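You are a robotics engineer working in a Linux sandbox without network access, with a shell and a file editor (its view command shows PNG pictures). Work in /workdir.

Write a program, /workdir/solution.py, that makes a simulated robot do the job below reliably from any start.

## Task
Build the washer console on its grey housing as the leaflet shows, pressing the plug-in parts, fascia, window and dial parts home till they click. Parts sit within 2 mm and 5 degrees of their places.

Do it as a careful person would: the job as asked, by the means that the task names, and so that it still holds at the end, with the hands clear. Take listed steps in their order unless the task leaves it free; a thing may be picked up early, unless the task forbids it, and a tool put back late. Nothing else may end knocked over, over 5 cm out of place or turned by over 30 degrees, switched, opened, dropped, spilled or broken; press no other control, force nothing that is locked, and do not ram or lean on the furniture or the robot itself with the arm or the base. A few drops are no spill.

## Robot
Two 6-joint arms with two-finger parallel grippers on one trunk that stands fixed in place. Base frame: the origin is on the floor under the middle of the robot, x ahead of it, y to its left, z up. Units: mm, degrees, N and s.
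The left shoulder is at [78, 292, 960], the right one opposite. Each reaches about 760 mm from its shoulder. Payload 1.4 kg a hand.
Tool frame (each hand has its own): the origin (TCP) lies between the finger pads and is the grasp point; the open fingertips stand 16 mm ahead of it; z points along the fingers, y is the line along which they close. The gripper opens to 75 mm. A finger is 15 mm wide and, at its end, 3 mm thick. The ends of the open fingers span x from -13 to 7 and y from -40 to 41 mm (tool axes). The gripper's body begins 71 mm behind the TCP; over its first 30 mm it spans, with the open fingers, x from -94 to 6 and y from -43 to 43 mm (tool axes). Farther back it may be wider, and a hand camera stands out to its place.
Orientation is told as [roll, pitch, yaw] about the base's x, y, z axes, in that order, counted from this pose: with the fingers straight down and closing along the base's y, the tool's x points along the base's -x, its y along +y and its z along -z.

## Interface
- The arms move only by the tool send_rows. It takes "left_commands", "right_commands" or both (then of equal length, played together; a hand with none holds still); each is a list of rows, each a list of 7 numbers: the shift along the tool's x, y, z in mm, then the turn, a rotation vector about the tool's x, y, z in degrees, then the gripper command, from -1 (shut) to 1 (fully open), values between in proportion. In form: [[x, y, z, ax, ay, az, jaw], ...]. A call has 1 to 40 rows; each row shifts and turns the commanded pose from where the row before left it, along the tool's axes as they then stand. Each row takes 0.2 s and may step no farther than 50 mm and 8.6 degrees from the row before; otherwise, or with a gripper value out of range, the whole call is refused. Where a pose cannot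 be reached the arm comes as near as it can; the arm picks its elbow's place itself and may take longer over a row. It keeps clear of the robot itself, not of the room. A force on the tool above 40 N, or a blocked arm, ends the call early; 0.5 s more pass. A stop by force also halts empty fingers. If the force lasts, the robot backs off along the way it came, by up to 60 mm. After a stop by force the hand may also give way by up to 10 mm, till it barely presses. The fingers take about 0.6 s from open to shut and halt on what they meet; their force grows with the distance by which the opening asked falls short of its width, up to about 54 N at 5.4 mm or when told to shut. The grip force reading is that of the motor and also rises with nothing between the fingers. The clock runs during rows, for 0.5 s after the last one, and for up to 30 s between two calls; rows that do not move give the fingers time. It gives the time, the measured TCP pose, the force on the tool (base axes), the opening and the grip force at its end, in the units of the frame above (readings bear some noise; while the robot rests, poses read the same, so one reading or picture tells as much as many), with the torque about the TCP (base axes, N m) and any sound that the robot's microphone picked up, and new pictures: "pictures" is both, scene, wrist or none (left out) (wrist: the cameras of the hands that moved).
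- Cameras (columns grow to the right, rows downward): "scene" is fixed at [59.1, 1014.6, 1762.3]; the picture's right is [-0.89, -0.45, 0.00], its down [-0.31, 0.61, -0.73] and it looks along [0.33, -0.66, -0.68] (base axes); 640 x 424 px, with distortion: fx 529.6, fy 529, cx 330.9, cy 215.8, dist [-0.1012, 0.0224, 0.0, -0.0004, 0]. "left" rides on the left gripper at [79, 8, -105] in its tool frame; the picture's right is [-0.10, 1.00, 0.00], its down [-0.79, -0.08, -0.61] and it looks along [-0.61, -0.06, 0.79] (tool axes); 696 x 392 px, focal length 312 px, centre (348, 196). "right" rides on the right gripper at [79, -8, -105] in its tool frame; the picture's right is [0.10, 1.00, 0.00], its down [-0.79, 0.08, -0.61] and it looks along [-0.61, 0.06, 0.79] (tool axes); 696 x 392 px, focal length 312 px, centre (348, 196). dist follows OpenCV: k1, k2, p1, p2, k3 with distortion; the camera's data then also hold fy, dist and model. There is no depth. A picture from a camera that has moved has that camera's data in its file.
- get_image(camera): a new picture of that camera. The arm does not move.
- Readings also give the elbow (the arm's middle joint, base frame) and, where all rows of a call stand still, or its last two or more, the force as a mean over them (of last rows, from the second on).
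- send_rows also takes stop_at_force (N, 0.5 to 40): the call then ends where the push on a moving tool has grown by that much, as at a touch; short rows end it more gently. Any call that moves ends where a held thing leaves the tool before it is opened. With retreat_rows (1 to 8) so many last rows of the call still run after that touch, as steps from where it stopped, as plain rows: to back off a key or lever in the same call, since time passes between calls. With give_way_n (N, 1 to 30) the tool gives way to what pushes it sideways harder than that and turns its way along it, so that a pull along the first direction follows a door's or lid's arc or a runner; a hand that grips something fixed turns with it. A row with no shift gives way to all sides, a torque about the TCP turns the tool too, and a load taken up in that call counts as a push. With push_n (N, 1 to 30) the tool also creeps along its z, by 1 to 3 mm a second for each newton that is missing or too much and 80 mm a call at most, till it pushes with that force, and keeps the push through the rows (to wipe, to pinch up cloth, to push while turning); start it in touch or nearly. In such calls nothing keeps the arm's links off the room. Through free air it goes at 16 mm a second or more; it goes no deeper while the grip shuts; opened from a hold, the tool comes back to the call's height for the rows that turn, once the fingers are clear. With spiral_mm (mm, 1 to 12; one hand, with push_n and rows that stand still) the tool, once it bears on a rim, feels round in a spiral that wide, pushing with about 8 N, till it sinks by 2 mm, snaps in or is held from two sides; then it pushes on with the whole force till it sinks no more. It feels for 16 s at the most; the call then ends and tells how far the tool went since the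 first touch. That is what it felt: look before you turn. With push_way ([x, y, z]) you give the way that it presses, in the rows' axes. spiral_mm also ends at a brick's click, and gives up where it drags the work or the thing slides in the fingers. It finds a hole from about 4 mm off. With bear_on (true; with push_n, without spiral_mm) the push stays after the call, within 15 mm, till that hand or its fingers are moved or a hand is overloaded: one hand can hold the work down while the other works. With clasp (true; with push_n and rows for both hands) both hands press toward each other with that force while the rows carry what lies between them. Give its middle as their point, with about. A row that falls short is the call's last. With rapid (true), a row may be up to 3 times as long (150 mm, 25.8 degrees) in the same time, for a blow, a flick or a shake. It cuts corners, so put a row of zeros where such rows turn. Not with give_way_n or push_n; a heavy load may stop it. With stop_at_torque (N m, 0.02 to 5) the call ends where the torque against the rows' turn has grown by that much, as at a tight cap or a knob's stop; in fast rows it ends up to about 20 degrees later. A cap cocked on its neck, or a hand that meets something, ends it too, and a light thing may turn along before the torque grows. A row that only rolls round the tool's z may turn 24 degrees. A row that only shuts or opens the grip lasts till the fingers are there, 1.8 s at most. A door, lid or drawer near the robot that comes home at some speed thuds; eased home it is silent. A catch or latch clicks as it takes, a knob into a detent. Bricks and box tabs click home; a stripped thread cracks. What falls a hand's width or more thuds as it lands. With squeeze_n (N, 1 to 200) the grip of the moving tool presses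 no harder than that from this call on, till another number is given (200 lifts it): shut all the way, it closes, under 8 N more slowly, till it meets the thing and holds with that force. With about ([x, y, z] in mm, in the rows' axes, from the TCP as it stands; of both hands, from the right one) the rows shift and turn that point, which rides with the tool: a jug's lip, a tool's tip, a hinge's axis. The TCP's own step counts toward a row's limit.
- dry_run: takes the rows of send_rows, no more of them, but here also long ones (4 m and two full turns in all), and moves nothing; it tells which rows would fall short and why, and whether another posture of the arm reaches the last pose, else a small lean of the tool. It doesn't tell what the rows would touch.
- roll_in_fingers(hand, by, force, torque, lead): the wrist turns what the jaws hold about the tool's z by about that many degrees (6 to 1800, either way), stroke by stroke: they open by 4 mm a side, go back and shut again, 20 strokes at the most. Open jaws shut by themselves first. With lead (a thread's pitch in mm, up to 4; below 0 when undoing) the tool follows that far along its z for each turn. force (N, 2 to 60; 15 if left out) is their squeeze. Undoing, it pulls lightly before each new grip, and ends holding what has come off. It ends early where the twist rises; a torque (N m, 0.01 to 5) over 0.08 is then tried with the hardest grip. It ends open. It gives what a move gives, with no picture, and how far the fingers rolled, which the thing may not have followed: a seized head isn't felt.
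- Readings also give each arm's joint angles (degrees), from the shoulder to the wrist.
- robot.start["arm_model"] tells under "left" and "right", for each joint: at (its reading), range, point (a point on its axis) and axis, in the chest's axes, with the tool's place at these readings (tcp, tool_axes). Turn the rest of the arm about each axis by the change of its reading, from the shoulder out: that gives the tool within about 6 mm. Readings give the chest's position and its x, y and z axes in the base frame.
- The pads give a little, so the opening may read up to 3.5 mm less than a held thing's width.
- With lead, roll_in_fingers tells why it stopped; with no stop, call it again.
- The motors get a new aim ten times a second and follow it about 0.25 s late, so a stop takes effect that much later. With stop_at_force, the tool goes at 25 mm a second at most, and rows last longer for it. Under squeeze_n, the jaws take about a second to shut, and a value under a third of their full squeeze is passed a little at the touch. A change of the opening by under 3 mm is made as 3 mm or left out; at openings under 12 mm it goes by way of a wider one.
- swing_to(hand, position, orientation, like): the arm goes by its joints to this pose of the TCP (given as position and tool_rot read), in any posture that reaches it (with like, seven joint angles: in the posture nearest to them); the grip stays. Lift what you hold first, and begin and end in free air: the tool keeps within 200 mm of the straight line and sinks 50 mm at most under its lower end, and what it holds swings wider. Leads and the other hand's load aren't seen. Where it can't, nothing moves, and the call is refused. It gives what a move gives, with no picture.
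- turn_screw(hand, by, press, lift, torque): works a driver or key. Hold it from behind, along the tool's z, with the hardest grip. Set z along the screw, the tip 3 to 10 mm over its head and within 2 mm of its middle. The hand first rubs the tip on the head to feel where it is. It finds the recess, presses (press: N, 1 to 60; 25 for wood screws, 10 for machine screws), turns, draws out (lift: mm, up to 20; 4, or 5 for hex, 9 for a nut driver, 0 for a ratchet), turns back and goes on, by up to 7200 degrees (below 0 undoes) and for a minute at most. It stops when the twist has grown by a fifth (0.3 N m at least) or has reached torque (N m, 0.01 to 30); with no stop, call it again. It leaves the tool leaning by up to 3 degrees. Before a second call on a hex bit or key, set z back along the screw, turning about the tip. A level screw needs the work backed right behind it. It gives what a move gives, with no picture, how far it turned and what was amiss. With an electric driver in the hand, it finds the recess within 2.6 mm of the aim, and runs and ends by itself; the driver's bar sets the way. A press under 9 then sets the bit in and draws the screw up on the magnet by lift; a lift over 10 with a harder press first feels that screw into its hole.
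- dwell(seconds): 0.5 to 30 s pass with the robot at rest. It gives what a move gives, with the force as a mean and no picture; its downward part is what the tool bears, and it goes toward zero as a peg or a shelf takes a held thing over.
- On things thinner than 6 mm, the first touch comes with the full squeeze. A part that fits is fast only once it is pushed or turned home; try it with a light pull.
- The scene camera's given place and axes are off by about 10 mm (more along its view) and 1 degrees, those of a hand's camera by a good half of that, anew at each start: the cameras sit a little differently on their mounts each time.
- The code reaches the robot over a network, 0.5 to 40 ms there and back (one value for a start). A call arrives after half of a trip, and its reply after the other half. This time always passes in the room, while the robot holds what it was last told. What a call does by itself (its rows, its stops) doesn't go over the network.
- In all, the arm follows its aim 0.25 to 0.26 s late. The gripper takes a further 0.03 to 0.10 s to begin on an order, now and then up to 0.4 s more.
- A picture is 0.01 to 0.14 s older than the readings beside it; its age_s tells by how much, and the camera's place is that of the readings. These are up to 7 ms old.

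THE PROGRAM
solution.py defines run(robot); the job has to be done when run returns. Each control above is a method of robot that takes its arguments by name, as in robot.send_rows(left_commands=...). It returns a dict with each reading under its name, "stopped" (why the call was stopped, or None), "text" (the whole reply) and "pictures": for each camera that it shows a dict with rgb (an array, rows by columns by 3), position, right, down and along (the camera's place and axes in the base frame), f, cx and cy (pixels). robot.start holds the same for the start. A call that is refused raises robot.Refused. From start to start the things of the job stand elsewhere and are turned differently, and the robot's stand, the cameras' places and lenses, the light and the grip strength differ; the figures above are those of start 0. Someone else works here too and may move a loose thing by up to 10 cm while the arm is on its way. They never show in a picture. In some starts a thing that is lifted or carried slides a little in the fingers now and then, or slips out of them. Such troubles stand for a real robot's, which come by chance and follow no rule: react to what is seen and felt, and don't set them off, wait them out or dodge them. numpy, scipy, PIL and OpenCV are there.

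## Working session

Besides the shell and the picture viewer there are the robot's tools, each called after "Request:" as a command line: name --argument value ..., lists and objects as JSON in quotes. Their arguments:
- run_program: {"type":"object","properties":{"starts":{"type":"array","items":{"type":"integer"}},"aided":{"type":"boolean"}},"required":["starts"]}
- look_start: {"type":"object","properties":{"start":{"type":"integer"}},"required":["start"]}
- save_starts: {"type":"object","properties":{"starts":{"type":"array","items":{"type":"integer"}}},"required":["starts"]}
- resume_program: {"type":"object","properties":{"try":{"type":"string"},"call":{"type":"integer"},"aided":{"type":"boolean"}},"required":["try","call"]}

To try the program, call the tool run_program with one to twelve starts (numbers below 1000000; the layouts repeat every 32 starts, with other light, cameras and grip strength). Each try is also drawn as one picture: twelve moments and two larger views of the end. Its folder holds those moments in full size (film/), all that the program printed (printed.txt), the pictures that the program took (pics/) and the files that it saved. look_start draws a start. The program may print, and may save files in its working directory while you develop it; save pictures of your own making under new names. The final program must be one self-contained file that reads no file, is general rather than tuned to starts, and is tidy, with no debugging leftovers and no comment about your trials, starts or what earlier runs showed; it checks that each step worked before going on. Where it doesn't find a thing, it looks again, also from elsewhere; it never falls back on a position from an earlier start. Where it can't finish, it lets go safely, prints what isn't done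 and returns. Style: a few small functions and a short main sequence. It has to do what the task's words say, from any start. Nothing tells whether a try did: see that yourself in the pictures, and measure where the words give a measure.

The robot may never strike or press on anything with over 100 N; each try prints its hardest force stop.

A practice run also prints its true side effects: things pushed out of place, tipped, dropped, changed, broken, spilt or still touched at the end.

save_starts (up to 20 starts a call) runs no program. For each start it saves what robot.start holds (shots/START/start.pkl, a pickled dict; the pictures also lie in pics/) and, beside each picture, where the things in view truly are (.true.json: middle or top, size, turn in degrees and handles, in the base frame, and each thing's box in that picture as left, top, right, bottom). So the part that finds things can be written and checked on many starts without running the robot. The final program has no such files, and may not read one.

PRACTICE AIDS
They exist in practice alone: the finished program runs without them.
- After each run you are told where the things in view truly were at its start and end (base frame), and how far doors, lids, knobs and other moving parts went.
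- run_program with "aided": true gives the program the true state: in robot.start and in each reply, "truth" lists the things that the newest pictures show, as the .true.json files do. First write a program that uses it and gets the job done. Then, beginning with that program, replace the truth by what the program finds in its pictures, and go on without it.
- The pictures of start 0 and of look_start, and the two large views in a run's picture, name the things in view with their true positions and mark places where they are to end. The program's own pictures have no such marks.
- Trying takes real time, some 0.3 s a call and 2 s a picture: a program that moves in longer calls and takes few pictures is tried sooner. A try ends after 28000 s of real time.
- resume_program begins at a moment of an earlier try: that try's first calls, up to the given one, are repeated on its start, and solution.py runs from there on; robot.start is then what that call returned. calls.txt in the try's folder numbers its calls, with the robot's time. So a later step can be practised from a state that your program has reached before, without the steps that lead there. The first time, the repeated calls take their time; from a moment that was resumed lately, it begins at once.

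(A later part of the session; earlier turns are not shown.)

```bash
cd /workdir; cat src/k_work.py; cat dev/trace.py; cat dev/pr.sh; ls dev runs
```

```text
# ---------------------------------------------------------------- handling the parts

SQUEEZE = 30
ASIDE = [(0, 0), (0, 0), (1.2, 0), (-1.2, 0), (0, 1.2), (0, -1.2)]


def check_reach(world, arm, pose):
    """Asks the robot whether the arm can get to a pose."""
    if not arm.can_follow(clear_route(world, arm, raised(pose, 40)) + [pose]):
        arm.setbacks.append((pose, 3))
        raise Trouble("a pose is out of reach")


def take(world, part, move):
    """Grips a part and lifts it."""
    arm, part.pose = move.arm, move.pick
    arm.grip(move.width + 9)
    travel(world, arm, raised(part.pose @ move.grasp, 40))
    check_there(world, arm, part)
    check_reach(world, arm, part.pose @ move.grasp)
    check_reach(world, arm, move.put @ move.grasp)
    arm.settle(raised(part.pose @ move.grasp, 14), within=1.5)
    check_there(world, arm, part)
    arm.settle(part.pose @ move.grasp, size=0.8)
    arm.grip(0, squeeze_n=SQUEEZE)
    if not 0.75 * move.width - 1 < arm.width < move.width + 3:
        arm.grip(move.width + 9)
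        raise Trouble(f"the {part.name} is not in the fingers")
    arm.held, arm.in_hand, arm.gripped = part, inv(arm.tool()) @ part.pose, arm.width
    arm.in_hand[1, 3] -= (arm.in_hand @ move.grasp)[1, 3]
    arm.move([raised(arm.tool(), 35)], step=12)
    observe(world, [arm])


def carry(world, arm, pose):
    travel(world, arm, pose @ inv(arm.in_hand))


def let_go(arm, gap):
    """Opens the fingers by `gap` and lifts them clear."""
    arm.held = None
    arm.grip(arm.width + gap)
    arm.ease(raised(arm.tool(), 10), 0.4)
    arm.move([raised(arm.tool(), 22)], step=12)


def set_down(world, arm, pose):
    """Stands the held part on the table."""
    part = arm.held
    carry(world, arm, raised(pose, 25))
    check_load(world, [arm])
    if not has_room(world, arm, raised(pose, 2)):
        pose = standing(part)
    arm.settle(raised(pose, 8) @ inv(arm.in_hand), within=1.5)
    observe(world, [arm])
    arm.ease(raised(pose, -1.5) @ inv(arm.in_hand), 0.6)
    part.pose = standing(part)
    let_go(arm, 9)


def call_watcher(world, arm, place):
    """Brings the other hand to where it can watch the work. Gives the arms that look on."""
    other = world.other(arm)
    other.jaw = NARROW
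    for pose in watch_poses(world, other, arm, place)[:4]:
        with contextlib.suppress(Trouble):
            travel(world, other, pose)
            return [arm, other]
    return [arm]


def line_up(world, eyes, place, within):
    """Holds the part at `place()` till the pictures no longer change where the hand has to be."""
    arm = eyes[0]
    for _ in range(4):
        before = arm.as_told(place() @ inv(arm.in_hand))
        arm.settle(place() @ inv(arm.in_hand), within, tries=2)
        observe(world, eyes)
        if length((arm.as_told(place() @ inv(arm.in_hand)) - before)[:2, 3]) < within:
            return


def lower(arm, place, high, low):
    """Lowers the held part with a small shake, which helps it to find its way in."""
    steps = int(high - low)
    heights = np.r_[np.linspace(high, low, steps), low, low, low]
    arm.shake([raised(place, height) @ inv(arm.in_hand) for height in heights], [0.5] * steps + [0.35, 0.2, 0])


def check_housing(world, eyes, outlines):
    """Finds the housing anew, and gives up on the move, if the pictures don't show it where it was."""
    housing = world.named("housing")[0]
    if support(outlines, topmost(world, housing)) < 0.15:
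        for arm in eyes[::-1]:
            park(world, arm)
        find_again(world, housing)
        raise Trouble("the housing has moved")


def is_in_mouth(part, place):
    beside, above = misfit(part, place)
    return beside < 2 and above < part.kind.entry + 1.5


def fit_in(world, arm, host, seat, clicks):
    """Puts the held part into its seat on `host`, and presses it till it clicks if it is of that kind."""
    part, kind, heard, eyes = arm.held, arm.held.kind, arm.clicks, [arm]
    high = headroom(Relief([thing for thing in world.things if thing is not part]), kind, host.pose @ seat)
    carry(world, arm, raised(host.pose @ seat, high))
    for number, aside in enumerate(ASIDE):
        if len(eyes) == 1:
            eyes = call_watcher(world, arm, host.pose @ seat)
        check_housing(world, eyes, check_load(world, eyes))
        if not has_room(world, arm, raised(host.pose @ seat, kind.loose)):
            raise Trouble(f"the {part.name} has slid too far in the fingers")
        if not number and high > kind.entry + 25:
            line_up(world, eyes, lambda: raised(host.pose @ seat, high - 10), 2)
        line_up(world, eyes, lambda: raised(host.pose @ shift(*aside) @ seat, kind.entry + 3.5), 0.8)
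        lower(arm, host.pose @ shift(*aside) @ seat, kind.entry + 3.5, kind.loose - 3)
        observe(world, eyes)
        if not clicks and misfit(part, host.pose @ seat)[1] < kind.loose + (2.2 if kind.radius > 100 else 4):
            return eyes
        if clicks and arm.clicks == heard and is_in_mouth(part, host.pose @ seat):
            park(world, world.other(arm))
            eyes = [arm]
            arm.press(host.pose @ seat @ inv(arm.in_hand), apply(host.pose @ seat, (*clicks, 0)))
            if kind.loose and arm.clicks == heard:
                part.pose = raised(host.pose @ seat, 1.5)
                let_go(arm, 5)
                raise Trouble(f"the {part.name} lies in its seat but has not clicked")
        if clicks and arm.clicks > heard:
            return eyes
        arm.ease(raised(host.pose @ seat, kind.entry + 8) @ inv(arm.in_hand), 0.5)
    raise Trouble(f"the {part.name} does not go in")


def poke(world, part, point):
    """Presses with the fingertips on a part that lies in the mouth of its seat. Gives whether it clicked."""
    arm, tool, opening = way_to_poke(world, part, point)
    hold = inv(part.pose) @ tool
    arm.grip(opening)
    travel(world, arm, raised(tool, 30))
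    observe(world, [arm])
    arm.settle(raised(part.pose @ hold, 8))
    observe(world, [arm])
    arm.ease(raised(part.pose @ hold, -1), 0.5)
    clicked = arm.press(raised(part.pose @ hold, -2), apply(part.pose, (*point, part.kind.height)))
    arm.move([raised(arm.tool(), 30)], step=10)
    return clicked


def is_seated(world, eyes, part):
    """Whether a part that doesn't click has gone all the way down to its place."""
    place = inv(part.host.pose) @ part.pose
    observe(world, eyes)
    guesses = [raised(part.pose, height) for height in (0, 4, 8, 12)]
    edges = best_guess(world, eyes, part, guesses, np.r_[1, 1, 1.5, np.full(3, 40 / part.kind.radius)], shift(*part.middle()))
    return edges > 0.2 and misfit(part, part.host.pose @ place)[1] < 2 + part.kind.loose / 3


def put_aside(world, arm):
    """Stands the held part on the nearest bare spot, as it lies in the fingers if need be."""
    part, relief = arm.held, Relief([thing for thing in world.things if thing is not arm.held])
    puts = places_aside(world, relief, part)
    cost = awkwardness(arm, relief, raised(puts, 2) @ inv(arm.in_hand), np.full(len(puts), round(arm.width) + 6))
    cost += length(puts[:, :3, 3] - part.pose[:3, 3]) / 300 + length(puts[:, :3, 0] - part.pose[:3, 0])
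    if not np.isfinite(cost.min(initial=np.inf)):
        raise Trouble(f"no place for the {part.name}")
    set_down(world, arm, puts[cost.argmin()])


def recover(world):
    """Lifts the hands clear, and puts down what they still hold."""
    for arm in world.arms:
        with contextlib.suppress(Trouble):
            arm.send([arm.aim] * 5)
        with contextlib.suppress(Trouble):
            if arm.has_lost_load():
                part, arm.held = arm.held, None
                part.pose = resting(Relief([thing for thing in world.things if thing is not part]), part)
                arm.grip(arm.gripped + 4)
            if arm.tool()[2, 3] < TABLE + 90:
                arm.move([raised(arm.tool(), 30)], step=10)
    for arm in world.arms:
        if arm.held:
            with contextlib.suppress(Trouble):
                put_aside(world, arm)


def loose_part(world, name):
    """The nearest part of that name that isn't built in yet, freshly looked at."""
    if all(thing.host for thing in world.named(name)) or "housing" in unknown(world):
        look_for(world, unknown(world), sweep(world))
    loose = [thing for thing in world.named(name) if not thing.host]
    if not loose or "housing" in unknown(world):
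        raise Lost(f"the {name if not loose else 'housing'} can't be found")
    part = min(loose, key=lambda thing: thing.middle()[0])
    find_again(world, part)
    return part


def carry_out(world, part, move, host, clicks):
    """Makes one move with a part. Gives whether it is built in then."""
    arm, heard, seat = move.arm, move.arm.clicks, inv(host.pose) @ raised(move.put, -part.kind.loose)
    try:
        take(world, part, move)
        if not move.final:
            set_down(world, arm, move.put)
            return False
        eyes = fit_in(world, arm, host, seat, clicks)
    except Trouble:
        if not (clicks and move.final and arm.clicks > heard):
            arm.setbacks.append(((move.put if arm.held else move.pick) @ move.grasp, 0.4))
            raise
    part.pose, part.host = host.pose @ seat, host
    with contextlib.suppress(Trouble):
        let_go(arm, 5)
        if not clicks and not is_seated(world, eyes, part):
            part.host = None
        park(world, world.other(arm))
    return part.host is host


def lies_at(part, place):
    """Whether a loose part lies in the mouth of its place, in any of the turns in which it looks the same."""
    return any(is_in_mouth(part, place @ turn(2, yaw)) for yaw in np.linspace(0, 360, part.kind.turns, endpoint=False))


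def install(world, name, host_name, place, clicks):
    """One step of the leaflet. It begins anew, from a fresh look, whenever something goes wrong."""
    why, poked = f"the {name} does not stay in its place", False
    for _ in range(14):
        try:
            if any(arm.held for arm in world.arms):
                raise Trouble(why)
            part, host = loose_part(world, name), world.named(host_name)[0]
            if world.group(host) == [host] and not host.host:
                find_again(world, host)
            if poked := clicks and not poked and lies_at(part, host.pose @ shift(*place)):
                done = poke(world, part, clicks)
            else:
                done = carry_out(world, part, next_move(world, part, host.pose @ shift(*place)), host, clicks)
            if done:
                part.pose, part.host = host.pose @ shift(*place), host
                return
        except Trouble as trouble:
            why = str(trouble)
            recover(world)
    raise Lost(why)


def run(robot):
    world, to_do = World(robot), list(STEPS)
    try:
        survey(world)
        lay = [board.middle() for board in world.named("board")]
        while to_do:
            install(world, *to_do[0])
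            if to_do.pop(0) is STEPS[0] and lay and not world.named("board rest"):
                look_for(world, ["board rest"], look_around(world, lay[0], 220))
    except (Trouble, Lost) as trouble:
        print(f"Stopped: {trouble}. Not built in: {', '.join(step[0] for step in to_do)}.")
        recover(world)
    for arm in world.arms * 2:
        with contextlib.suppress(Trouble):
            park(world, arm)


# ======================= dev only: logging, overlays, checkpoints
import os,pickle,time,resource
T0=time.time()
np.set_printoptions(precision=1,suppress=True,linewidth=200)
CALLS=[0]; SHOT=[0]
LOG=open('log.txt','w'); NOTES=[]
def P(*a): print(f'{CALLS[0]:4d}',*[f'{x:.2f}' if isinstance(x,(float,np.floating)) else x for x in a],flush=True,file=LOG)
class Spy:
    def __init__(s,robot): s.r=robot; s.start=robot.start; s.Refused=robot.Refused; s.truth=None
    def __getattr__(s,k):
        f=getattr(s.r,k)
        def g(**kw):
            CALLS[0]+=1; r=f(**kw)
            if k=='get_image': s.truth=r.get('truth')
            if k!='dry_run' and (r.get('heard') or r.get('stopped')): P('   #',r.get('heard') or '',r.get('stopped') or '')
            if k!='dry_run' and 'out of reach' in r.get('text',''): P('   #',[l for l in r['text'].split('\n') if 'out of reach' in l])
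            if k=='dry_run' and 'short' in r['text']: WHY.append(r['text'][r['text'].find('('):][:75])
            return r
        return g
def draw(view,outs,s=2,g=0.7):
    im=cv2.resize((255*(view.rgb.clip(0,255)/255)**g).astype(np.uint8)[:,:,::-1].copy(),None,fx=s,fy=s,interpolation=cv2.INTER_CUBIC)
    for o in outs:
        if not len(o.local): continue
        o.measure(2); m=o.misses()[0]; at=o.pixels()[0]
        for (x,y),w,e in zip((at+.5)*s-.5,o.weight,m):
            cv2.circle(im,(int(round(x*8)),int(round(y*8))),8,(0,255,0) if w>.2 and abs(e)<.8 else (0,0,255),-1,cv2.LINE_AA,3)
    return im
def wrap_fn(name,after=None,before=None,cls=None):
    f=getattr(cls,name) if cls else globals()[name]
    def g(*a,**k):
        b=before(*a,**k) if before else None
        r=f(*a,**k)
        if after: after(r,b,*a,**k)
        return r
    setattr(cls,name,g) if cls else globals().__setitem__(name,g)
def _obs(outs,b,world,arms):
    os.makedirs('my',exist_ok=True)
    for i,a in enumerate(arms): cv2.imwrite(f'my/{CALLS[0]-len(arms)+1+i:04d}.jpg',draw(a.view,[o for o in outs if o.view is a.view]),[1,80])
    for i,a in enumerate(arms): cv2.imwrite(f'my/{CALLS[0]-len(arms)+1+i:04d}r.jpg',a.view.raw['rgb'][:,:,::-1],[1,95])
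    pickle.dump(dict(state(world),views=[(a.side,{k:v for k,v in a.view.raw.items() if k in('f','cx','cy')},a.view.pose,a.view.width) for a in arms]),open(f'my/{CALLS[0]:04d}.pkl','wb'))
    P('      obs',*[f'{x.side[0]} drift {untwist(inv(x.tool_at(x.q,x.play))@x.tool())}'+(f' sup {support(outs,x.held):.2f}' if x.held else '') for x in arms])
wrap_fn('observe',_obs)
wrap_fn('__init__',lambda r,b,v,pic,*a:setattr(v,'raw',pic),cls=View)
def state(world):
    return dict(n=CALLS[0],things=[(t.name,t.pose,world.things.index(t.host) if t.host else None) for t in world.things],
      arms=[{k:(world.things.index(v) if k=='held' and v else v) for k,v in a.__dict__.items() if k not in('robot','reply','view')} for a in world.arms])
def checkpoint(world,tag):
    st=dict(state(world),bare=np.packbits(world.bare),table=np.packbits(world.table))
    pickle.dump(st,open(f'cp_{st["n"]}.pkl','wb')); P('CHECKPOINT',tag,f'cpu {time.process_time():.0f} real {time.time()-T0:.0f} mem {resource.getrusage(0).ru_maxrss//1024}')
def restore(robot,path):
    st=pickle.load(open(path,'rb')); CALLS[0]=st['n']; w=World.__new__(World)
    w.things=[Thing(n,p) for n,p,h in st['things']]; w.bare,w.table=(np.unpackbits(st[k])[:CELLS.prod()].reshape(CELLS).astype(bool) for k in('bare','table'))
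    for t,(n,p,h) in zip(w.things,st['things']): t.host=None if h is None else w.things[h]
    w.arms=[]
    for d in st['arms']:
        a=Arm.__new__(Arm); a.__dict__.update(d); a.robot=robot; a.gripped=d.get('gripped',0); a.held=None if d['held'] is None else w.things[d['held']]; w.arms.append(a)
    return w
def where(t): return f'{t.name} {t.middle().round()} yaw {heading(t.pose[:3,0]):.0f} tilt {angle(t.pose[:3,2],UP):.0f}'
def _tr(self,*a): Exception.__init__(self,*a); NOTES.append(f'{CALLS[0]} {a[0]}') if 'clear way' not in a[0] else 0; P('TROUBLE',*a,*(WHY if 'clear way' in a[0] or 'reach' in a[0] else []))
Trouble.__init__=_tr
wrap_fn('survey',lambda r,b,w:(P('SURVEY unknown',unknown(w),*[where(t) for t in w.things if t.name in('housing','board','fascia')]),checkpoint(w,'survey')))
wrap_fn('install',lambda r,b,w,name,*a:checkpoint(w,'DONE '+name))
wrap_fn('sweep',lambda r,b,w:P('SWEEP',len(r)))
LAST={}
wrap_fn('refined',lambda r,b,s,t,*a,**k:LAST.__setitem__(t.pose.tobytes(),r))
def _fa(r,b,w,t):
    P('  found',where(t),f'moved {length(t.middle()-apply(b,t.kind.middle)):.1f} {angle(b[:3,2],t.pose[:3,2]):.0f} best {max(LAST.values()):.2f}')
wrap_fn('find_again',_fa,lambda w,t:(LAST.clear(),t.pose.copy())[1])
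wrap_fn('next_move',lambda m,b,w,part,goal:P('MOVE',part.name,m.arm.side,f'w {m.width:.0f}','final' if m.final else f'via {m.put[:2,3].round()} tilt {angle(m.put[:3,2],UP):.0f}',f'leans {lean(m.pick@m.grasp):.0f} {lean(m.put@m.grasp):.0f}'))
wrap_fn('take',lambda r,b,w,part,m:P('  taken w',m.arm.width,'in hand',untwist(m.arm.in_hand@m.grasp)))
wrap_fn('explained',lambda r,b,*a:LAST.__setitem__('e',0) or globals().__setitem__('EXPL',r))
wrap_fn('support',lambda r,b,o,t:globals().__setitem__('SUP',r))
_check_there=check_there
def check_there(w,a,t):
    b=t.middle(); globals().update(SUP=-1.,EXPL=-1.)
    try: _check_there(w,a,t)
    finally: P('    there edges',SUP,'share',EXPL,'moved',t.middle()-b)
wrap_fn('check_load',lambda r,b,w,e:P('    load',untwist(e[0].in_hand@inv(b)),'sup',support(r,e[0].held),'base',support(r,topmost(w,w.named('housing')[0])),'w',e[0].width),lambda w,e:e[0].in_hand.copy())
wrap_fn('call_watcher',lambda r,b,w,a,pl:P('    watcher',(r[1].tool()@r[1].mount)[:3,3]-pl[:3,3] if len(r)>1 else None))
wrap_fn('line_up',lambda r,b,w,e,pl,x:P('    lined',untwist(inv(pl())@e[0].held.pose)))
_misfit=misfit
def misfit(part,place):
    import sys
    r=_misfit(part,place); c=sys._getframe(1).f_code.co_name
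    if c!='check_load' and r[0]<12: P('    misfit',c,r,untwist(inv(place)@part.pose))
    return r
wrap_fn('best_guess',lambda r,b,w,arms,t,g,*a:P('    guess',r,untwist(inv(g[0])@t.pose)))
wrap_fn('pressing',before=lambda a,pose,pt,f:P(f'      press {f}',(a.tool()-pose)[:3,3],a.force),cls=Arm)
wrap_fn('press',lambda r,b,a,pose,pt:P('    PRESS',r),cls=Arm)
wrap_fn('poke',lambda r,b,w,p,pt:(P('  POKED',r),NOTES.append(f'poke {p.name} {r}')))
wrap_fn('glide',lambda r,b,a,p:P('      glide',a.side[0],(a.told-a.aim)[:3,3],a.force) if length((a.told-a.aim)[:3,3])>12 or length(a.force)>7 else 0,cls=Arm)
wrap_fn('recover',lambda r,b,w:P('  recovered'))
wrap_fn('put_aside',before=lambda w,a:P('  put aside',a.held.name))
WHY=[]
wrap_fn('route',lambda r,b,a,rel,st:WHY.append('route' if r else 'none'))
wrap_fn('clear_route',before=lambda w,a,p:(WHY.clear(),WHY.extend([a.tool()[:3,3].round(),p[:3,3].round(),w.other(a).tool()[:3,3].round()])))
_run=run
RESUME=None
def run(robot):
    spy=Spy(robot)
    try: _run(spy) if not RESUME else _resume(spy)
    finally: print(f'cpu {time.process_time():.0f} real {time.time()-T0:.0f} mem {resource.getrusage(0).ru_maxrss//1024};','; '.join(NOTES)[-700:])
def _resume(spy):
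    w=restore(spy,RESUME)
    for step in STEPS[sum(t.host is not None for t in w.things):][:UPTO]: install(w,*step)
    for a in w.arms: park(w,a)
#!/bin/bash
# pr.sh RUN [exclude regex]
d=$(ls -d /workdir/runs/$1* | tail -1); grep -v -E "${2:-  obs|  press }" $(ls $d/log.txt $d/printed.txt 2>/dev/null | head -1) | uniq -c | sed -E 's/^ +1 //; s/ +/ /g; s/\[ /[/g; s/\.([] ])/\1/g' | cut -c1-200
dev:
armfit.py
back.py
bfit.py
bfit2.py
big0.pkl
big12.pkl
big18.pkl
big3.pkl
big31.pkl
big5.pkl
big7.pkl
big8.pkl
build.sh
cal1.py
cams0.pkl
cams12.pkl
cams18.pkl
cams3.pkl
cams31.pkl
cams5.pkl
cams7.pkl
cams8.pkl
colours.py
crop.py
crops.py
ed.py
ffit.py
fl1.pkl
gt0.pkl
gt12.pkl
gt18.pkl
gt3.pkl
gt31.pkl
gt5.pkl
gt7.pkl
gt8.pkl
harness.py
lay.py
lib.py
ob1.pkl
ob2.pkl
ortho.py
par.pkl
pm.py
poses0.pkl
poses1.pkl
pr.sh
refine.py
shape.py
show.py
small.py
small2.py
src0
src1
src2
src3
th0.pkl
th12.pkl
th18.pkl
th3.pkl
th31.pkl
th5.pkl
th7.pkl
th8.pkl
trace.py
zoomthing.py

runs:
002_start1
004_start1
005_start1
006_start1
007_start1
008_start1
009_start1
010_start1
011_start1
012_start1
013_start1
014_start1
015_start1
016_start1
017_start1
018_start1
019_start1
020_start1
021_start1
022_start1
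023_start1
024_start1
025_start1
026_start1
027_start1
028_start1
029_start1
030_start0
030_start12
030_start17
030_start18
030_start2
030_start21
030_start25
030_start3
030_start31
030_start5
030_start7
030_start8
031_start3
032_start0
032_start12
032_start18
032_start31
032_start5
032_start7
032_start8
033_start1
034_start1
035_start33
035_start34
035_start38
036_start64
036_start66
036_start67
036_start68
036_start69
036_start70
036_start71
036_start72
037_start64
037_start66
037_start70
037_start99
038_start100
038_start101
038_start103
038_start96
039_start103
040_start103
```

```bash
cd /workdir; dev/pr.sh 040_start103 "  obs" | grep -v "clear way" | head -120; ls runs/040_start103 runs/040_start103/my | head -80
```

```text
1289 found bezel [332 23 745] yaw -13 tilt 2 moved 1.7 0 best 0.28
1289 MOVE bezel left w 45 final leans 18 20
1293 there edges 0.40 share 0.85 moved [-1.6 -0.6 0 ]
1300 there edges 0.47 share 0.83 moved [0.1 -0.7 0 ]
1303 TROUBLE the bezel is not in the fingers
1306 recovered
1327 found bezel [316 29 745] yaw -44 tilt 2 moved 15.7 0 best 0.25
1327 MOVE bezel left w 45 final leans 22 20
1331 there edges 0.53 share 0.83 moved [-0.5 0.6 0 ]
1338 there edges 0.47 share 0.82 moved [0.5 0.4 0 ]
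1344 taken w 43.00 in hand [-2 0.5 -0.3 0.9 -0.4 -0.5]
1348 watcher [-169.6 -169.1 120.9]
1350 guess 0.26 [0.2 0.1 -0.1 0.2 -0.7 0.1]
1350 load [-1.4 -0.2 1.8 0.9 -0.6 -0.1] sup 0.26 base 0.74 w 43.00
1354 lined [0.9 -0.4 0.1 -0.2 -0 0.2]
1357 misfit is_in_mouth [0.1 2.5] [-0 0.1 2.3 0.8 0 -0.2]
1359 press 8 [-0.1 0.1 2.2] [0.2 -0.4 0.4]
1360 press 14 [-1.5 0.1 0 ] [-0.8 0.5 6.8]
1361 press 19 [-3.2 -0.9 -1.8] [0.6 0.3 15.3]
1362 press 24 [-3.6 -0.9 -2.7] [0.8 -1.1 18.3]
1363 press 28 [-2.7 -2.2 -3.4] [-1.9 2.7 22.9]
1364 press 31 [-2.5 -2 -4.4] [-4.7 5.1 26.4]
1365 press 34 [-2.5 -2.1 -6 ] [-5.1 4.7 29.3]
1366 press 37 [-3.5 -1.3 -10.8] [-6.5 6.5 30.5]
1367 # stopped in row 1 (left hand): the arm was blocked (hand on something outside); the commanded pose is now the measured one
1367 TROUBLE stopped in row 1 (left hand): the arm was blocked (hand on something outside); the commanded pose is now the measured one
1367 press 11.1 [-3.1 -0.6 2.5] [-0.1 0.8 0.7]
1367 press 5.55 [-3.1 -0.6 2.5] [-0.1 0.8 0.7]
1367 press 1.85 [-3.1 -0.6 2.5] [-0.1 0.8 0.7]
1367 press 0.37 [-3.1 -0.6 2.5] [-0.1 0.8 0.7]
1367 press 0 [-3.1 -0.6 2.5] [-0.1 0.8 0.7]
1368 PRESS False
1371 TROUBLE the bezel lies in its seat but has not clicked
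1374 recovered
1376 glide l [-1.8 0.4 -14.1] [-0.7 0.3 0.3]
1380 glide l [-3.6 -2 -16.1] [0.2 0.1 -0.4]
1383 glide l [-1.2 -0.8 -15.8] [-0.6 0.1 0 ]
1390 glide l [-1 -0.8 -15.3] [-0.7 -0.7 0.9]
1393 glide l [-0.9 -1.6 -14.6] [0.4 0.5 -0.7]
1430 glide l [-0.4 -1.3 -12 ] [-1.6 -0.4 -0.3]
1433 glide l [-1.3 -2.6 -15.7] [0.3 -0.5 0.5]
1452 SWEEP 18
runs/040_start103:
calls.txt
film
film.png
log.txt
my
pics
printed.txt
solution.py

runs/040_start103/my:
1282.jpg
1282.pkl
1282r.jpg
1285.jpg
1285.pkl
1285r.jpg
1289.jpg
1289.pkl
1289r.jpg
1293.jpg
1293.pkl
1293r.jpg
1300.jpg
1300.pkl
1300r.jpg
1309.jpg
1309.pkl
1309r.jpg
1312.jpg
1312.pkl
1312r.jpg
1316.jpg
1316.pkl
1316r.jpg
1320.jpg
1320.pkl
1320r.jpg
1324.jpg
1324.pkl
1324r.jpg
1327.jpg
1327.pkl
1327r.jpg
1331.jpg
1331.pkl
1331r.jpg
1338.jpg
1338.pkl
1338r.jpg
1344.jpg
1344.pkl
1344r.jpg
1349.jpg
1349r.jpg
1350.jpg
1350.pkl
1350r.jpg
1353.jpg
1353r.jpg
1354.jpg
1354.pkl
1354r.jpg
1356.jpg
1356r.jpg
1357.jpg
1357.pkl
1357r.jpg
1377.jpg
1377.pkl
1377r.jpg
1381.jpg
1381.pkl
1381r.jpg
1384.jpg
1384.pkl
1384r.jpg
1387.jpg
1387.pkl
1387r.jpg
```

```bash
cd /workdir; cat dev/lib.py dev/zoomthing.py dev/refine.py dev/lay.py dev/crop.py; ls shots | wc -l; ls shots/0
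```

```text
import glob,pickle,sys,os,time
for f in sorted(glob.glob('/workdir/src/[a-z]_*.py')): exec(compile(open(f).read(),f,'exec'))
sys.path.insert(0,'/workdir'); from mont import mont
np.set_printoptions(precision=2,suppress=True,linewidth=170)
def things1():
    N=['board','housing','fascia','key frame','red key','blue key','grey key','grey key','grey key','green key','light ring','buzzer','relay','relay','capacitor','display','rotor','knob','bezel','cap','window','plug tray','dial tray']
    T=[Thing(n,p) for n,p in zip(N,pickle.load(open('/workdir/dev/ob1.pkl','rb'))+pickle.load(open('/workdir/dev/ob2.pkl','rb')))]
    T[15].pose=shift(502,404,740)@turn(2,-46)@KINDS['display'].rests[0]
    T[16].pose=raised(T[16].pose,740-T[16].corners()[:,2].min())
    return T+[Thing('leaflet',shift(690,30,740)@turn(2,-90)),Thing('bin',shift(740,470,740)@turn(2,-90))]
def draw(view,outs,s=2,g=0.7):
    im=cv2.resize((255*(view.rgb.clip(0,255)/255)**g).astype(np.uint8)[:,:,::-1].copy(),None,fx=s,fy=s,interpolation=cv2.INTER_CUBIC)
    for o in outs:
        if not len(o.local): continue
        o.measure(2); m=o.misses()[0]; at=o.pixels()[0]
        for (x,y),w,e in zip((at+.5)*s-.5,o.weight,m):
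            cv2.circle(im,(int(round(x*8)),int(round(y*8))),8,(0,255,0) if w>.2 and abs(e)<.8 else (0,0,255),-1,cv2.LINE_AA,3)
    return im
class Fake:
    def __init__(s,n): s.start=pickle.load(open(f'/workdir/shots/{n}/start.pkl','rb'))
NAMES={'console housing':'housing','circuit board':'board','console fascia':'fascia','film capacitor':'capacitor','time display':'display','selector rotor':'rotor','display window':'window','dial bezel':'bezel','programme grip':'knob','centre cap':'cap','trim holder':'dial tray','parts holder':'plug tray'}
def truths(st,L):
    out={}
    for l in [st]+L:
        for t in l.get('truth') or []: out[t['name'],tuple(t['centre'])]=dict(t,kind=NAMES.get(t['name'],t['name'].replace(' push','')))
    return list(out.values())
LOGS={int(f.split('start')[1].split('/')[0]):f for f in sorted(glob.glob('/workdir/runs/03[12]*/log.pkl'))}
def load_survey(n):
    st,L=pickle.load(open(LOGS[n],'rb')); w=World(type('R',(),dict(start=st))); V=[]; first={}
    for l in [dict(side=a.side,pic=st['pictures'][a.side],q=a.q,play=0,width=a.width) for a in w.arms]+L:
        v=View(l['pic']); v.arm=w.arms[l['side']=='right']; v.q,v.play,v.width=l['q'],l['play'],l['width']; v.arm.place(v); V.append(v)
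    return w,V,truths(st,L)
def ortho(V,z=745,s=1.,box=(150,-620,900,620)):
    x0,y0,x1,y1=box; P=np.stack(np.meshgrid(np.arange(y1,y0,-1/s),np.arange(x1,x0,-1/s))[::-1]+(0,) if 0 else [*np.meshgrid(np.arange(y1,y0,-1/s),np.arange(x1,x0,-1/s))[::-1]],-1); P=np.dstack([P,np.full(P.shape[:2],z)])
    acc=np.zeros(P.shape); W=np.zeros(P.shape[:2])+1e-9
    for v in V:
        px=np.stack(np.meshgrid(np.arange(0,696,4),np.arange(0,392,4)),-1); hid=cast(v.carried(),v.pose[:3,3],v.rays(px.reshape(-1,2)))[2].reshape(px.shape[:2])>=0
        hid=cv2.dilate(hid.astype(np.float32),np.ones((7,7))); p=v.project(P); d=P-v.pose[:3,3]
        w=v.shows(p)*(d@v.pose[:3,2]>30)*(1-sample(hid,p/4))*(np.abs(d[...,2])/length(d)**2*300)**4; acc+=w[...,None]*sample(v.rgb,p); W+=w
    return np.ascontiguousarray((acc/W[...,None]).clip(0,255).astype(np.uint8)[:,:,::-1])
VERBOSE=0
def check(w,T):
    out=[];E=[]
    for t in T:
        c=[x for x in w.things if x.name==t['kind']]
        if not c: out.append(f"MISSING {t['kind']}"); continue
        x=min(c,key=lambda x:length(x.middle()-t['centre'])); e=x.middle()-t['centre']; E.append(e)
    E=np.array(E); med=np.median(E,0)
    for t in T:
        c=[x for x in w.things if x.name==t['kind']]
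        if not c: continue
        x=min(c,key=lambda x:length(x.middle()-t['centre'])); e=x.middle()-t['centre']; tilt=angle(x.pose[:3,2],UP)
        dy=wrap(heading(x.pose[:3,0])-t['yaw']); dy=0 if x.kind.turns>2 else wrap(dy*x.kind.turns)/x.kind.turns
        if length(e-med)>3.5 or abs(tilt-t['tilt'])>6 or (abs(dy)>5 and abs(x.pose[2,0])<.5): out.append(f"{t['kind']} {e} tilt {tilt:.0f}/{t['tilt']} yaw {dy:.0f}")
    print('  median',med,'sd',np.median(np.abs(E-med),0)*1.48,*out,sep=' | ')
def load_state(n,tag):
    w,V,T=load_survey(n); th,fl=pickle.load(open(f'/workdir/dev/{tag}{n}.pkl','rb')); w.things=[Thing(*x) for x in th]
    for a,f in zip(w.arms,fl): a.flaws,a.mount=f
    for v in V: v.arm.place(v)
    return w,V,T
def save_state(w,n,tag): pickle.dump(([(x.name,x.pose) for x in w.things],[(a.flaws,a.mount) for a in w.arms]),open(f'/workdir/dev/{tag}{n}.pkl','wb'))
def errs(w,T):
    return ' '.join(f"{t['kind']} {(x.middle()-t['centre']).round(1)} {wrap(2*(heading(x.pose[:3,0])-t['yaw']))/2:.1f}" for t in T for x in w.named(t['kind']) if x.kind.radius>60)
def against(w,n):
    G=[Thing(*x) for x in pickle.load(open(f'/workdir/dev/gt{n}.pkl','rb'))[0]]; out=[]
    for g in G:
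        c=w.named(g.name)
        if not c: out.append('MISSING '+g.name); continue
        x=min(c,key=lambda x:length(x.middle()-g.middle())); e=x.middle()-g.middle(); a=angle(x.pose[:3,2],g.pose[:3,2]); b=angle(x.pose[:3,0],g.pose[:3,0]); b=0 if g.kind.turns>2 else min(b,180-b) if g.kind.turns==2 else b
        if length(e)>3+30*g.kind.rough or a>8 or b>8: out.append(f'{g.name} {e} {a:.0f} {b:.0f}')
    print('  ',*out,'| low:',[(x.name,round(float(x.score),2)) for x in w.things if x.score<.38],sep=' ; ')
def rundir(r): return sorted(glob.glob(f'/workdir/runs/{r}*'))[-1]
def load_cp(r,n):
    """world at checkpoint n, or at the observation n (with its views)"""
    d=rundir(r); cps=sorted(int(f.split('cp_')[1][:-4]) for f in glob.glob(d+'/cp_*.pkl')); st=pickle.load(open(f'{d}/cp_{max([c for c in cps if c<=n] or cps[:1])}.pkl','rb'))
    if os.path.exists(f'{d}/my/{n:04d}.pkl'): st.update(pickle.load(open(f'{d}/my/{n:04d}.pkl','rb')))
    w=World.__new__(World); w.things=[Thing(n_,p) for n_,p,h in st['things']]; w.bare,w.table=(np.unpackbits(st[k])[:CELLS.prod()].reshape(CELLS).astype(bool) for k in('bare','table'))
    for t,(n_,p,h) in zip(w.things,st['things']): t.host=None if h is None else w.things[h]
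    w.arms=[]
    for x in st['arms']:
        a=Arm.__new__(Arm); a.__dict__.update(x); a.held=None if x['held'] is None else w.things[x['held']]; w.arms.append(a)
    for i,(side,pic,pose,width) in enumerate(st.get('views',[])):
        a=w.arms[side=='right']; a.view=v=View(dict(pic,rgb=cv2.imread(f"{d}/my/{n-len(st['views'])+1+i:04d}r.jpg")[:,:,::-1]),pose); v.arm=a; v.riders=[Body(finger_solids(width)+PALM[:1],inv(a.mount))]; w.view=v
    return w
def where(t): return f'{t.name} {t.middle().round()} yaw {heading(t.pose[:3,0]):.0f} tilt {angle(t.pose[:3,2],UP):.0f}'
def say(m): return f"{m.arm.side} w {m.width:.0f} {'final' if m.final else f'via {m.put[:2,3].round()} tilt {angle(m.put[:3,2],UP):.0f}'} leans {lean(m.pick@m.grasp):.0f} {lean(m.put@m.grasp):.0f} yaw {heading(-(m.pick@m.grasp)[:3,0]):.0f}"
# zoomthing.py RUN NAME cols half scale calls... : raw crops around a thing with the model's edges
import sys; exec(open('/workdir/dev/lib.py').read())
run,name,cols,half,S=sys.argv[1],sys.argv[2],int(sys.argv[3]),int(sys.argv[4]),float(sys.argv[5]); ims=[];labs=[]
for c in sys.argv[6:]:
    n=int(c.rstrip('rlx')); w=load_cp(run,n); v=w.arms[0].view if 'l' in c else w.arms[1].view if 'r' in c else w.view
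    t=min(w.named(name),key=lambda t:length(t.middle()-v.pose[:3,3]-v.pose[:3,2]*130))
    far=length(t.middle()-v.pose[:3,3]); h=int(half*312/far); s=2*half*S/(2*h)
    x,y=v.project(t.middle()).astype(int); raw=cv2.imread(f"{rundir(run)}/my/{n-(1 if ('l' in c and w.arms[1].__dict__.get('view') is w.view and w.arms[0].__dict__.get('view')) or ('r' in c and w.arms[0].__dict__.get('view') is w.view and w.arms[1].__dict__.get('view')) else 0):04d}r.jpg")
    M=np.array([[s,0,(h-x)*s],[0,s,(h-y)*s]]); im=cv2.warpAffine((255*(raw/255)**.7).astype(np.uint8),M,(int(2*h*s),)*2,flags=cv2.INTER_CUBIC)
    if 'x' not in c:
        o=Outline(v,t,[b for b in w.things if b is not t]); o.measure(2); m=o.misses()[0]
        for p,wt,e in zip(o.pixels()[0],o.weight,m): cv2.circle(im,tuple((M@np.r_[p,1]*8).astype(int)),9,(0,255,0) if wt>.2 and abs(e)<.8 else (0,0,255),-1,cv2.LINE_AA,3)
    ims.append(im); labs.append(c)
mont(ims,'/workdir/v/a.png',cols,1,labs)
# refine.py NAME [max views]: per-face corrections of a model from the recorded observations
import sys; exec(open('/workdir/dev/lib.py').read())
def prims(solids):
    for s in solids:
        yield s
        yield from prims(s.holes)
def own_edges(s,eye):
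    h,s.holes=s.holes,(); e=s.edges(eye); s.holes=h; return e
def collect(name,most,far):
    out=[]
    for d in sorted(glob.glob('/workdir/runs/0[3-9]*')):
        if d.split('/')[-1]<'037': continue
        for f in sorted(glob.glob(d+'/my/*.pkl')):
            st=pickle.load(open(f,'rb'))
            for i,(side,pic,pose,width) in enumerate(st['views']):
                for k,(n,p,h) in enumerate(st['things']):
                    if n==name:
                        loc=apply(inv(pose)@p,KINDS[n].middle)
                        if 60<loc[2] and length(loc)<far and abs(loc[0]/loc[2])<.95 and abs(loc[1]/loc[2])<.5:
                            out.append((d.split('/')[-1],int(f[-8:-4]),side,k,unit(apply(inv(p),pose[:3,3])-KINDS[n].middle),any(a['held']==k for a in st['arms']),h is not None))
    rng=np.random.default_rng(0); rng.shuffle(out); chosen=[]
    for th in (0.35,0.2,0.1,0.03):
        for o in out:
            if len(chosen)<most and all(length(o[4]-c[4])>th or o[5]!=c[5] for c in chosen): chosen.append(o)
    return chosen
def refine(name,most=40,least=0.3,built=True):
    kind=KINDS[name]; P=list(prims(kind.solids)); n=6*len(P); H=np.eye(n)/1.0**2; g=np.zeros(n); sups=[]
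    for run,call,side,k,_,held,hosted in collect(name,most,170+kind.radius):
        if hosted and not built: continue
        w=load_cp(run,call); v=w.arms[side=='right'].view; t=w.things[k]; others=[b for b in w.things if b is not t and not b.kind.rough]
        start=t.pose.copy(); s=refit([v],t,np.r_[.7,.7,.7,np.full(3,30/kind.radius)],shift(*t.middle()),others)
        if s<least: continue
        sups.append(s); o=Outline(v,t,others); o.measure(3); miss,pts,grad=o.misses(); eye=apply(inv(t.pose),v.pose[:3,3]); gl=grad@t.pose[:3,:3]; J=np.zeros((len(miss),n))
        for i,p in enumerate(P):
            E=own_edges(p,eye); on=(length(o.local[:,None]-E[:,:3])<1e-6).any(1); L=o.local[on]; lo,hi=p.corners.min(0),p.corners.max(0)
            if p.disc:
                rad=unit(L[:,:2]-p.disc[:2]); J[on,6*i:6*i+2]=gl[on,:2]; J[on,6*i+2]=np.sum(gl[on,:2]*rad,1)/2
                J[on,6*i+4]=gl[on,2]*(abs(L[:,2]-lo[2])<1e-6); J[on,6*i+5]=gl[on,2]*(abs(L[:,2]-hi[2])<1e-6)
            else:
                for a in range(3): J[on,6*i+2*a]=gl[on,a]*(abs(L[:,a]-lo[a])<1e-6); J[on,6*i+2*a+1]=gl[on,a]*(abs(L[:,a]-hi[a])<1e-6)
        Jp=np.c_[grad,np.radians(np.cross(pts-t.middle(),grad))]; W=o.weight/(1+(miss/2.5)**2)**2/1.2**2
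        A=Jp.T@(Jp*W[:,None])+np.diag(np.r_[[.6]*3,[30/kind.radius]*3]**-2.); B=J.T@(Jp*W[:,None])
        H+=J.T@(J*W[:,None])-B@np.linalg.solve(A,B.T); g+=J.T@(W*miss)-B@np.linalg.solve(A,Jp.T@(W*miss))
    d=-np.linalg.solve(H,g).reshape(-1,6); sd=np.sqrt(1/np.diag(H)).reshape(-1,6)
    print(name,len(sups),'views, support',np.round(np.mean(sups),3))
    for p,e,s in zip(P,d,sd):
        lo,hi=p.corners.min(0),p.corners.max(0); f=lambda a,b,c:f'{a:7.1f}{b:+5.1f}' if c<.33 else f'{a:7.1f}  .  '
        if s.min()<.33: print('  disc' if p.disc else '  box ',*([f(p.disc[0],e[0],s[0]),f(p.disc[1],e[1],s[1]),'|',f(2*p.disc[2],e[2],s[2])] if p.disc else [f(lo[0],e[0],s[0]),f(hi[0],e[1],s[1]),'|',f(lo[1],e[2],s[2]),f(hi[1],e[3],s[3])]),'|',f(lo[2],e[4],s[4]),f(hi[2],e[5],s[5]))
if __name__=='__main__':
    for name in sys.argv[1:]: refine(name)
exec(open('/workdir/dev/lib.py').read()); import lst; os.chdir('/workdir')
def layout(n):
    w=World(Fake(n)); w.bare[:]=False; w.bare[cell_of(np.array([185,-560]))[0]:cell_of(np.array([850,0]))[0],cell_of(np.array([0,-560]))[1]:cell_of(np.array([0,560]))[1]]=True
    for t in lst.things(n):
        k=NAMES.get(t['name'],t['name'].replace(' push','').replace('plug-in parts holder','plug tray'))
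        if k in KINDS and not any(x.name==k and length(x.middle()-t['centre'])<3 for x in w.things):
            x=Thing(k,shift(*t['centre'])@turn(2,t['yaw'])@turn(0,t['tilt'] if not KINDS[k].large else 0)@shift(*-KINDS[k].middle)); x.pose=standing(x) if k not in('board','window') else x.pose; w.things.append(x)
    return w
import sys,glob,cv2; sys.path.insert(0,'/workdir'); from mont import mont
run=sorted(glob.glob(f'/workdir/runs/{sys.argv[1]}*'))[0]; cols=int(sys.argv[2]); W=int(sys.argv[3]); S=float(sys.argv[4]); ims=[];labs=[]
for n in sys.argv[5:]:
    f=f'{run}/my/{int(n):04d}.jpg'; im=cv2.imread(f); h=min(W*3//4,784); y0=max(0,min(784-h,320-h//2)); ims.append(im[y0:y0+h,max(0,696-W//2):696+W//2]); labs.append(n)
mont(ims,'/workdir/v/a.png',cols,S,labs)
32
pics
start.pkl
```

```bash
cd /workdir; export OMP_NUM_THREADS=1; python3 dev/zoomthing.py 040_start103 bezel 4 36 5.5 1282x 1285x 1289x 1293x 1300x 1338x 1344x 1350lx 1350rx 1357rx 1377x 1381x
```

```text
Traceback (most recent call last):
  File "/workdir/dev/zoomthing.py", line 5, in <module>
    n=int(c.rstrip('rlx')); w=load_cp(run,n); v=w.arms[0].view if 'l' in c else w.arms[1].view if 'r' in c else w.view
                              ~~~~~~~^^^^^^^
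  File "<string>", line 75, in load_cp
ValueError: max() iterable argument is empty
```

View /workdir/v/a.png

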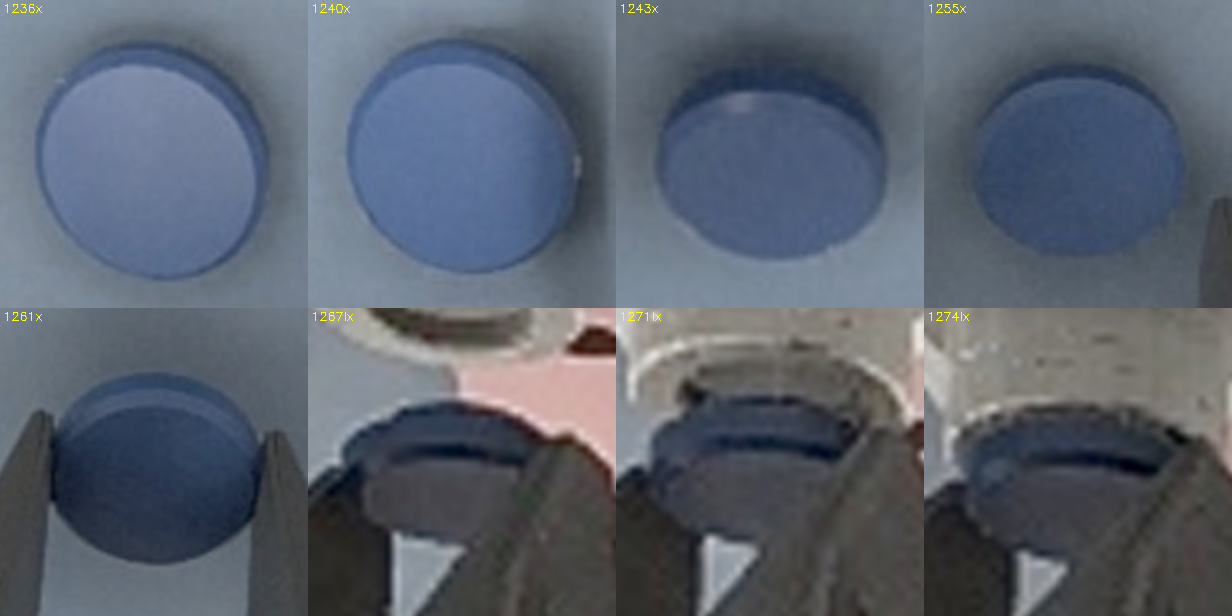

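```bash
cd /workdir; export OMP_NUM_THREADS=1; cp runs/038_start103/cp_1279.pkl runs/040_start103/; python3 dev/zoomthing.py 040_start103 bezel 4 36 5 1282x 1285x 1289x 1293x 1300x 1338x 1344x 1350lx 1350rx 1357rx 1377x 1381x
```

```text
(no output)
```

View /workdir/v/a.png

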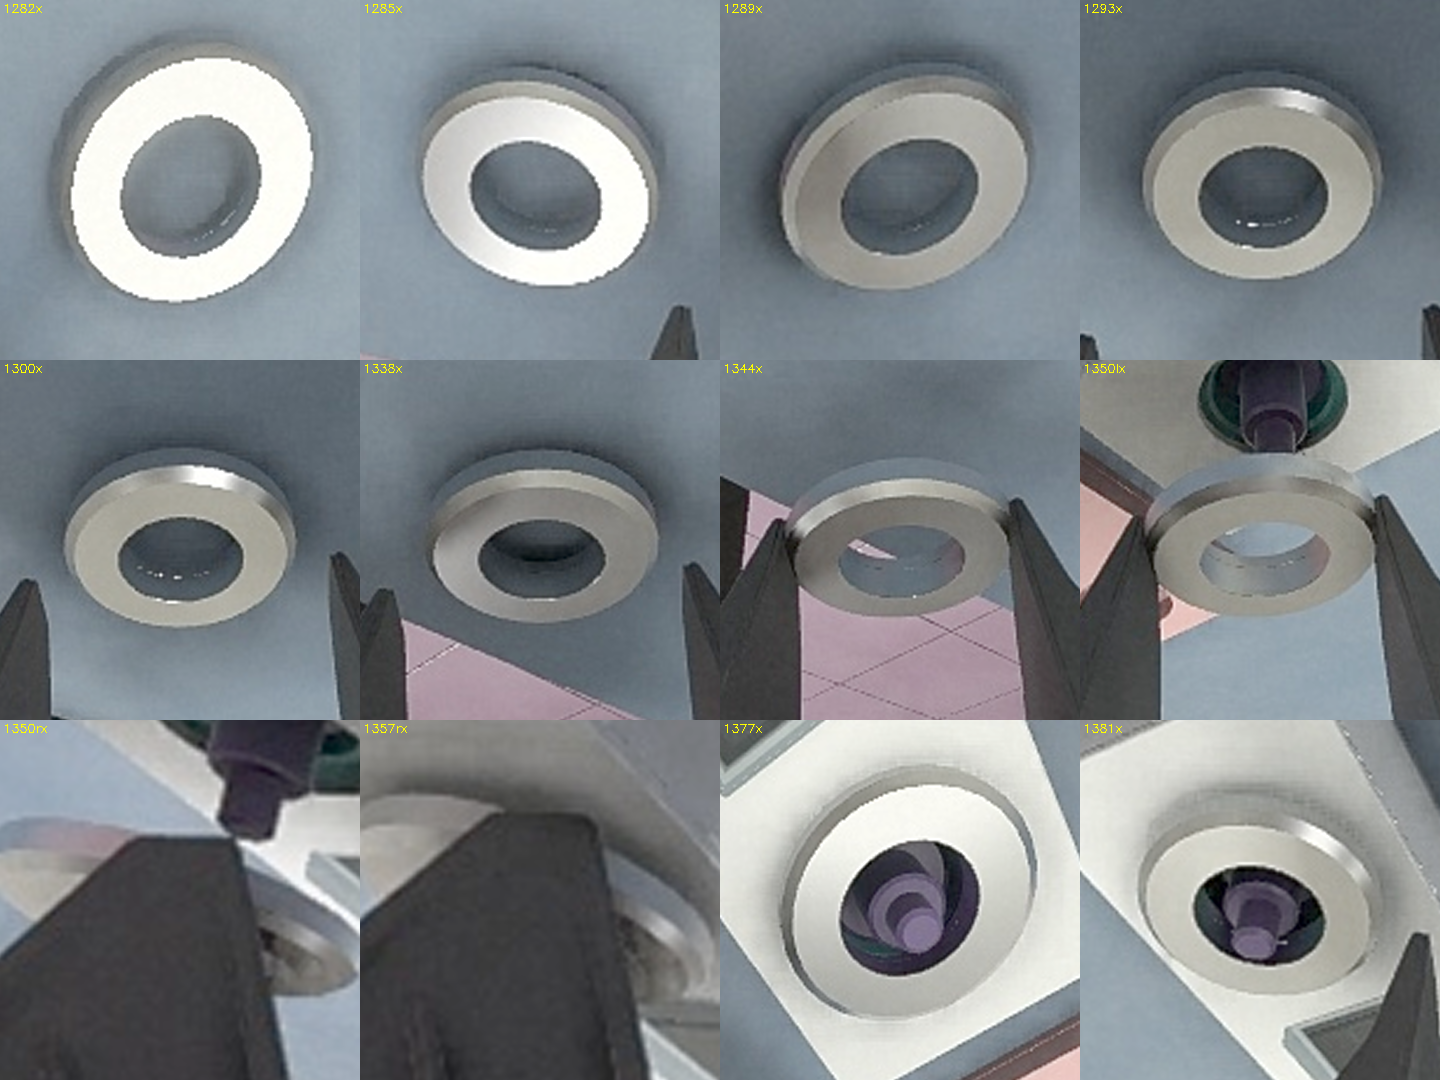

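```bash
cd /workdir; export OMP_NUM_THREADS=1; python3 dev/zoomthing.py 040_start103 bezel 4 36 5 1282 1285 1289 1293 1300 1338 1344 1350l 1350r 1357r 1377 1381
```

```text
(no output)
```

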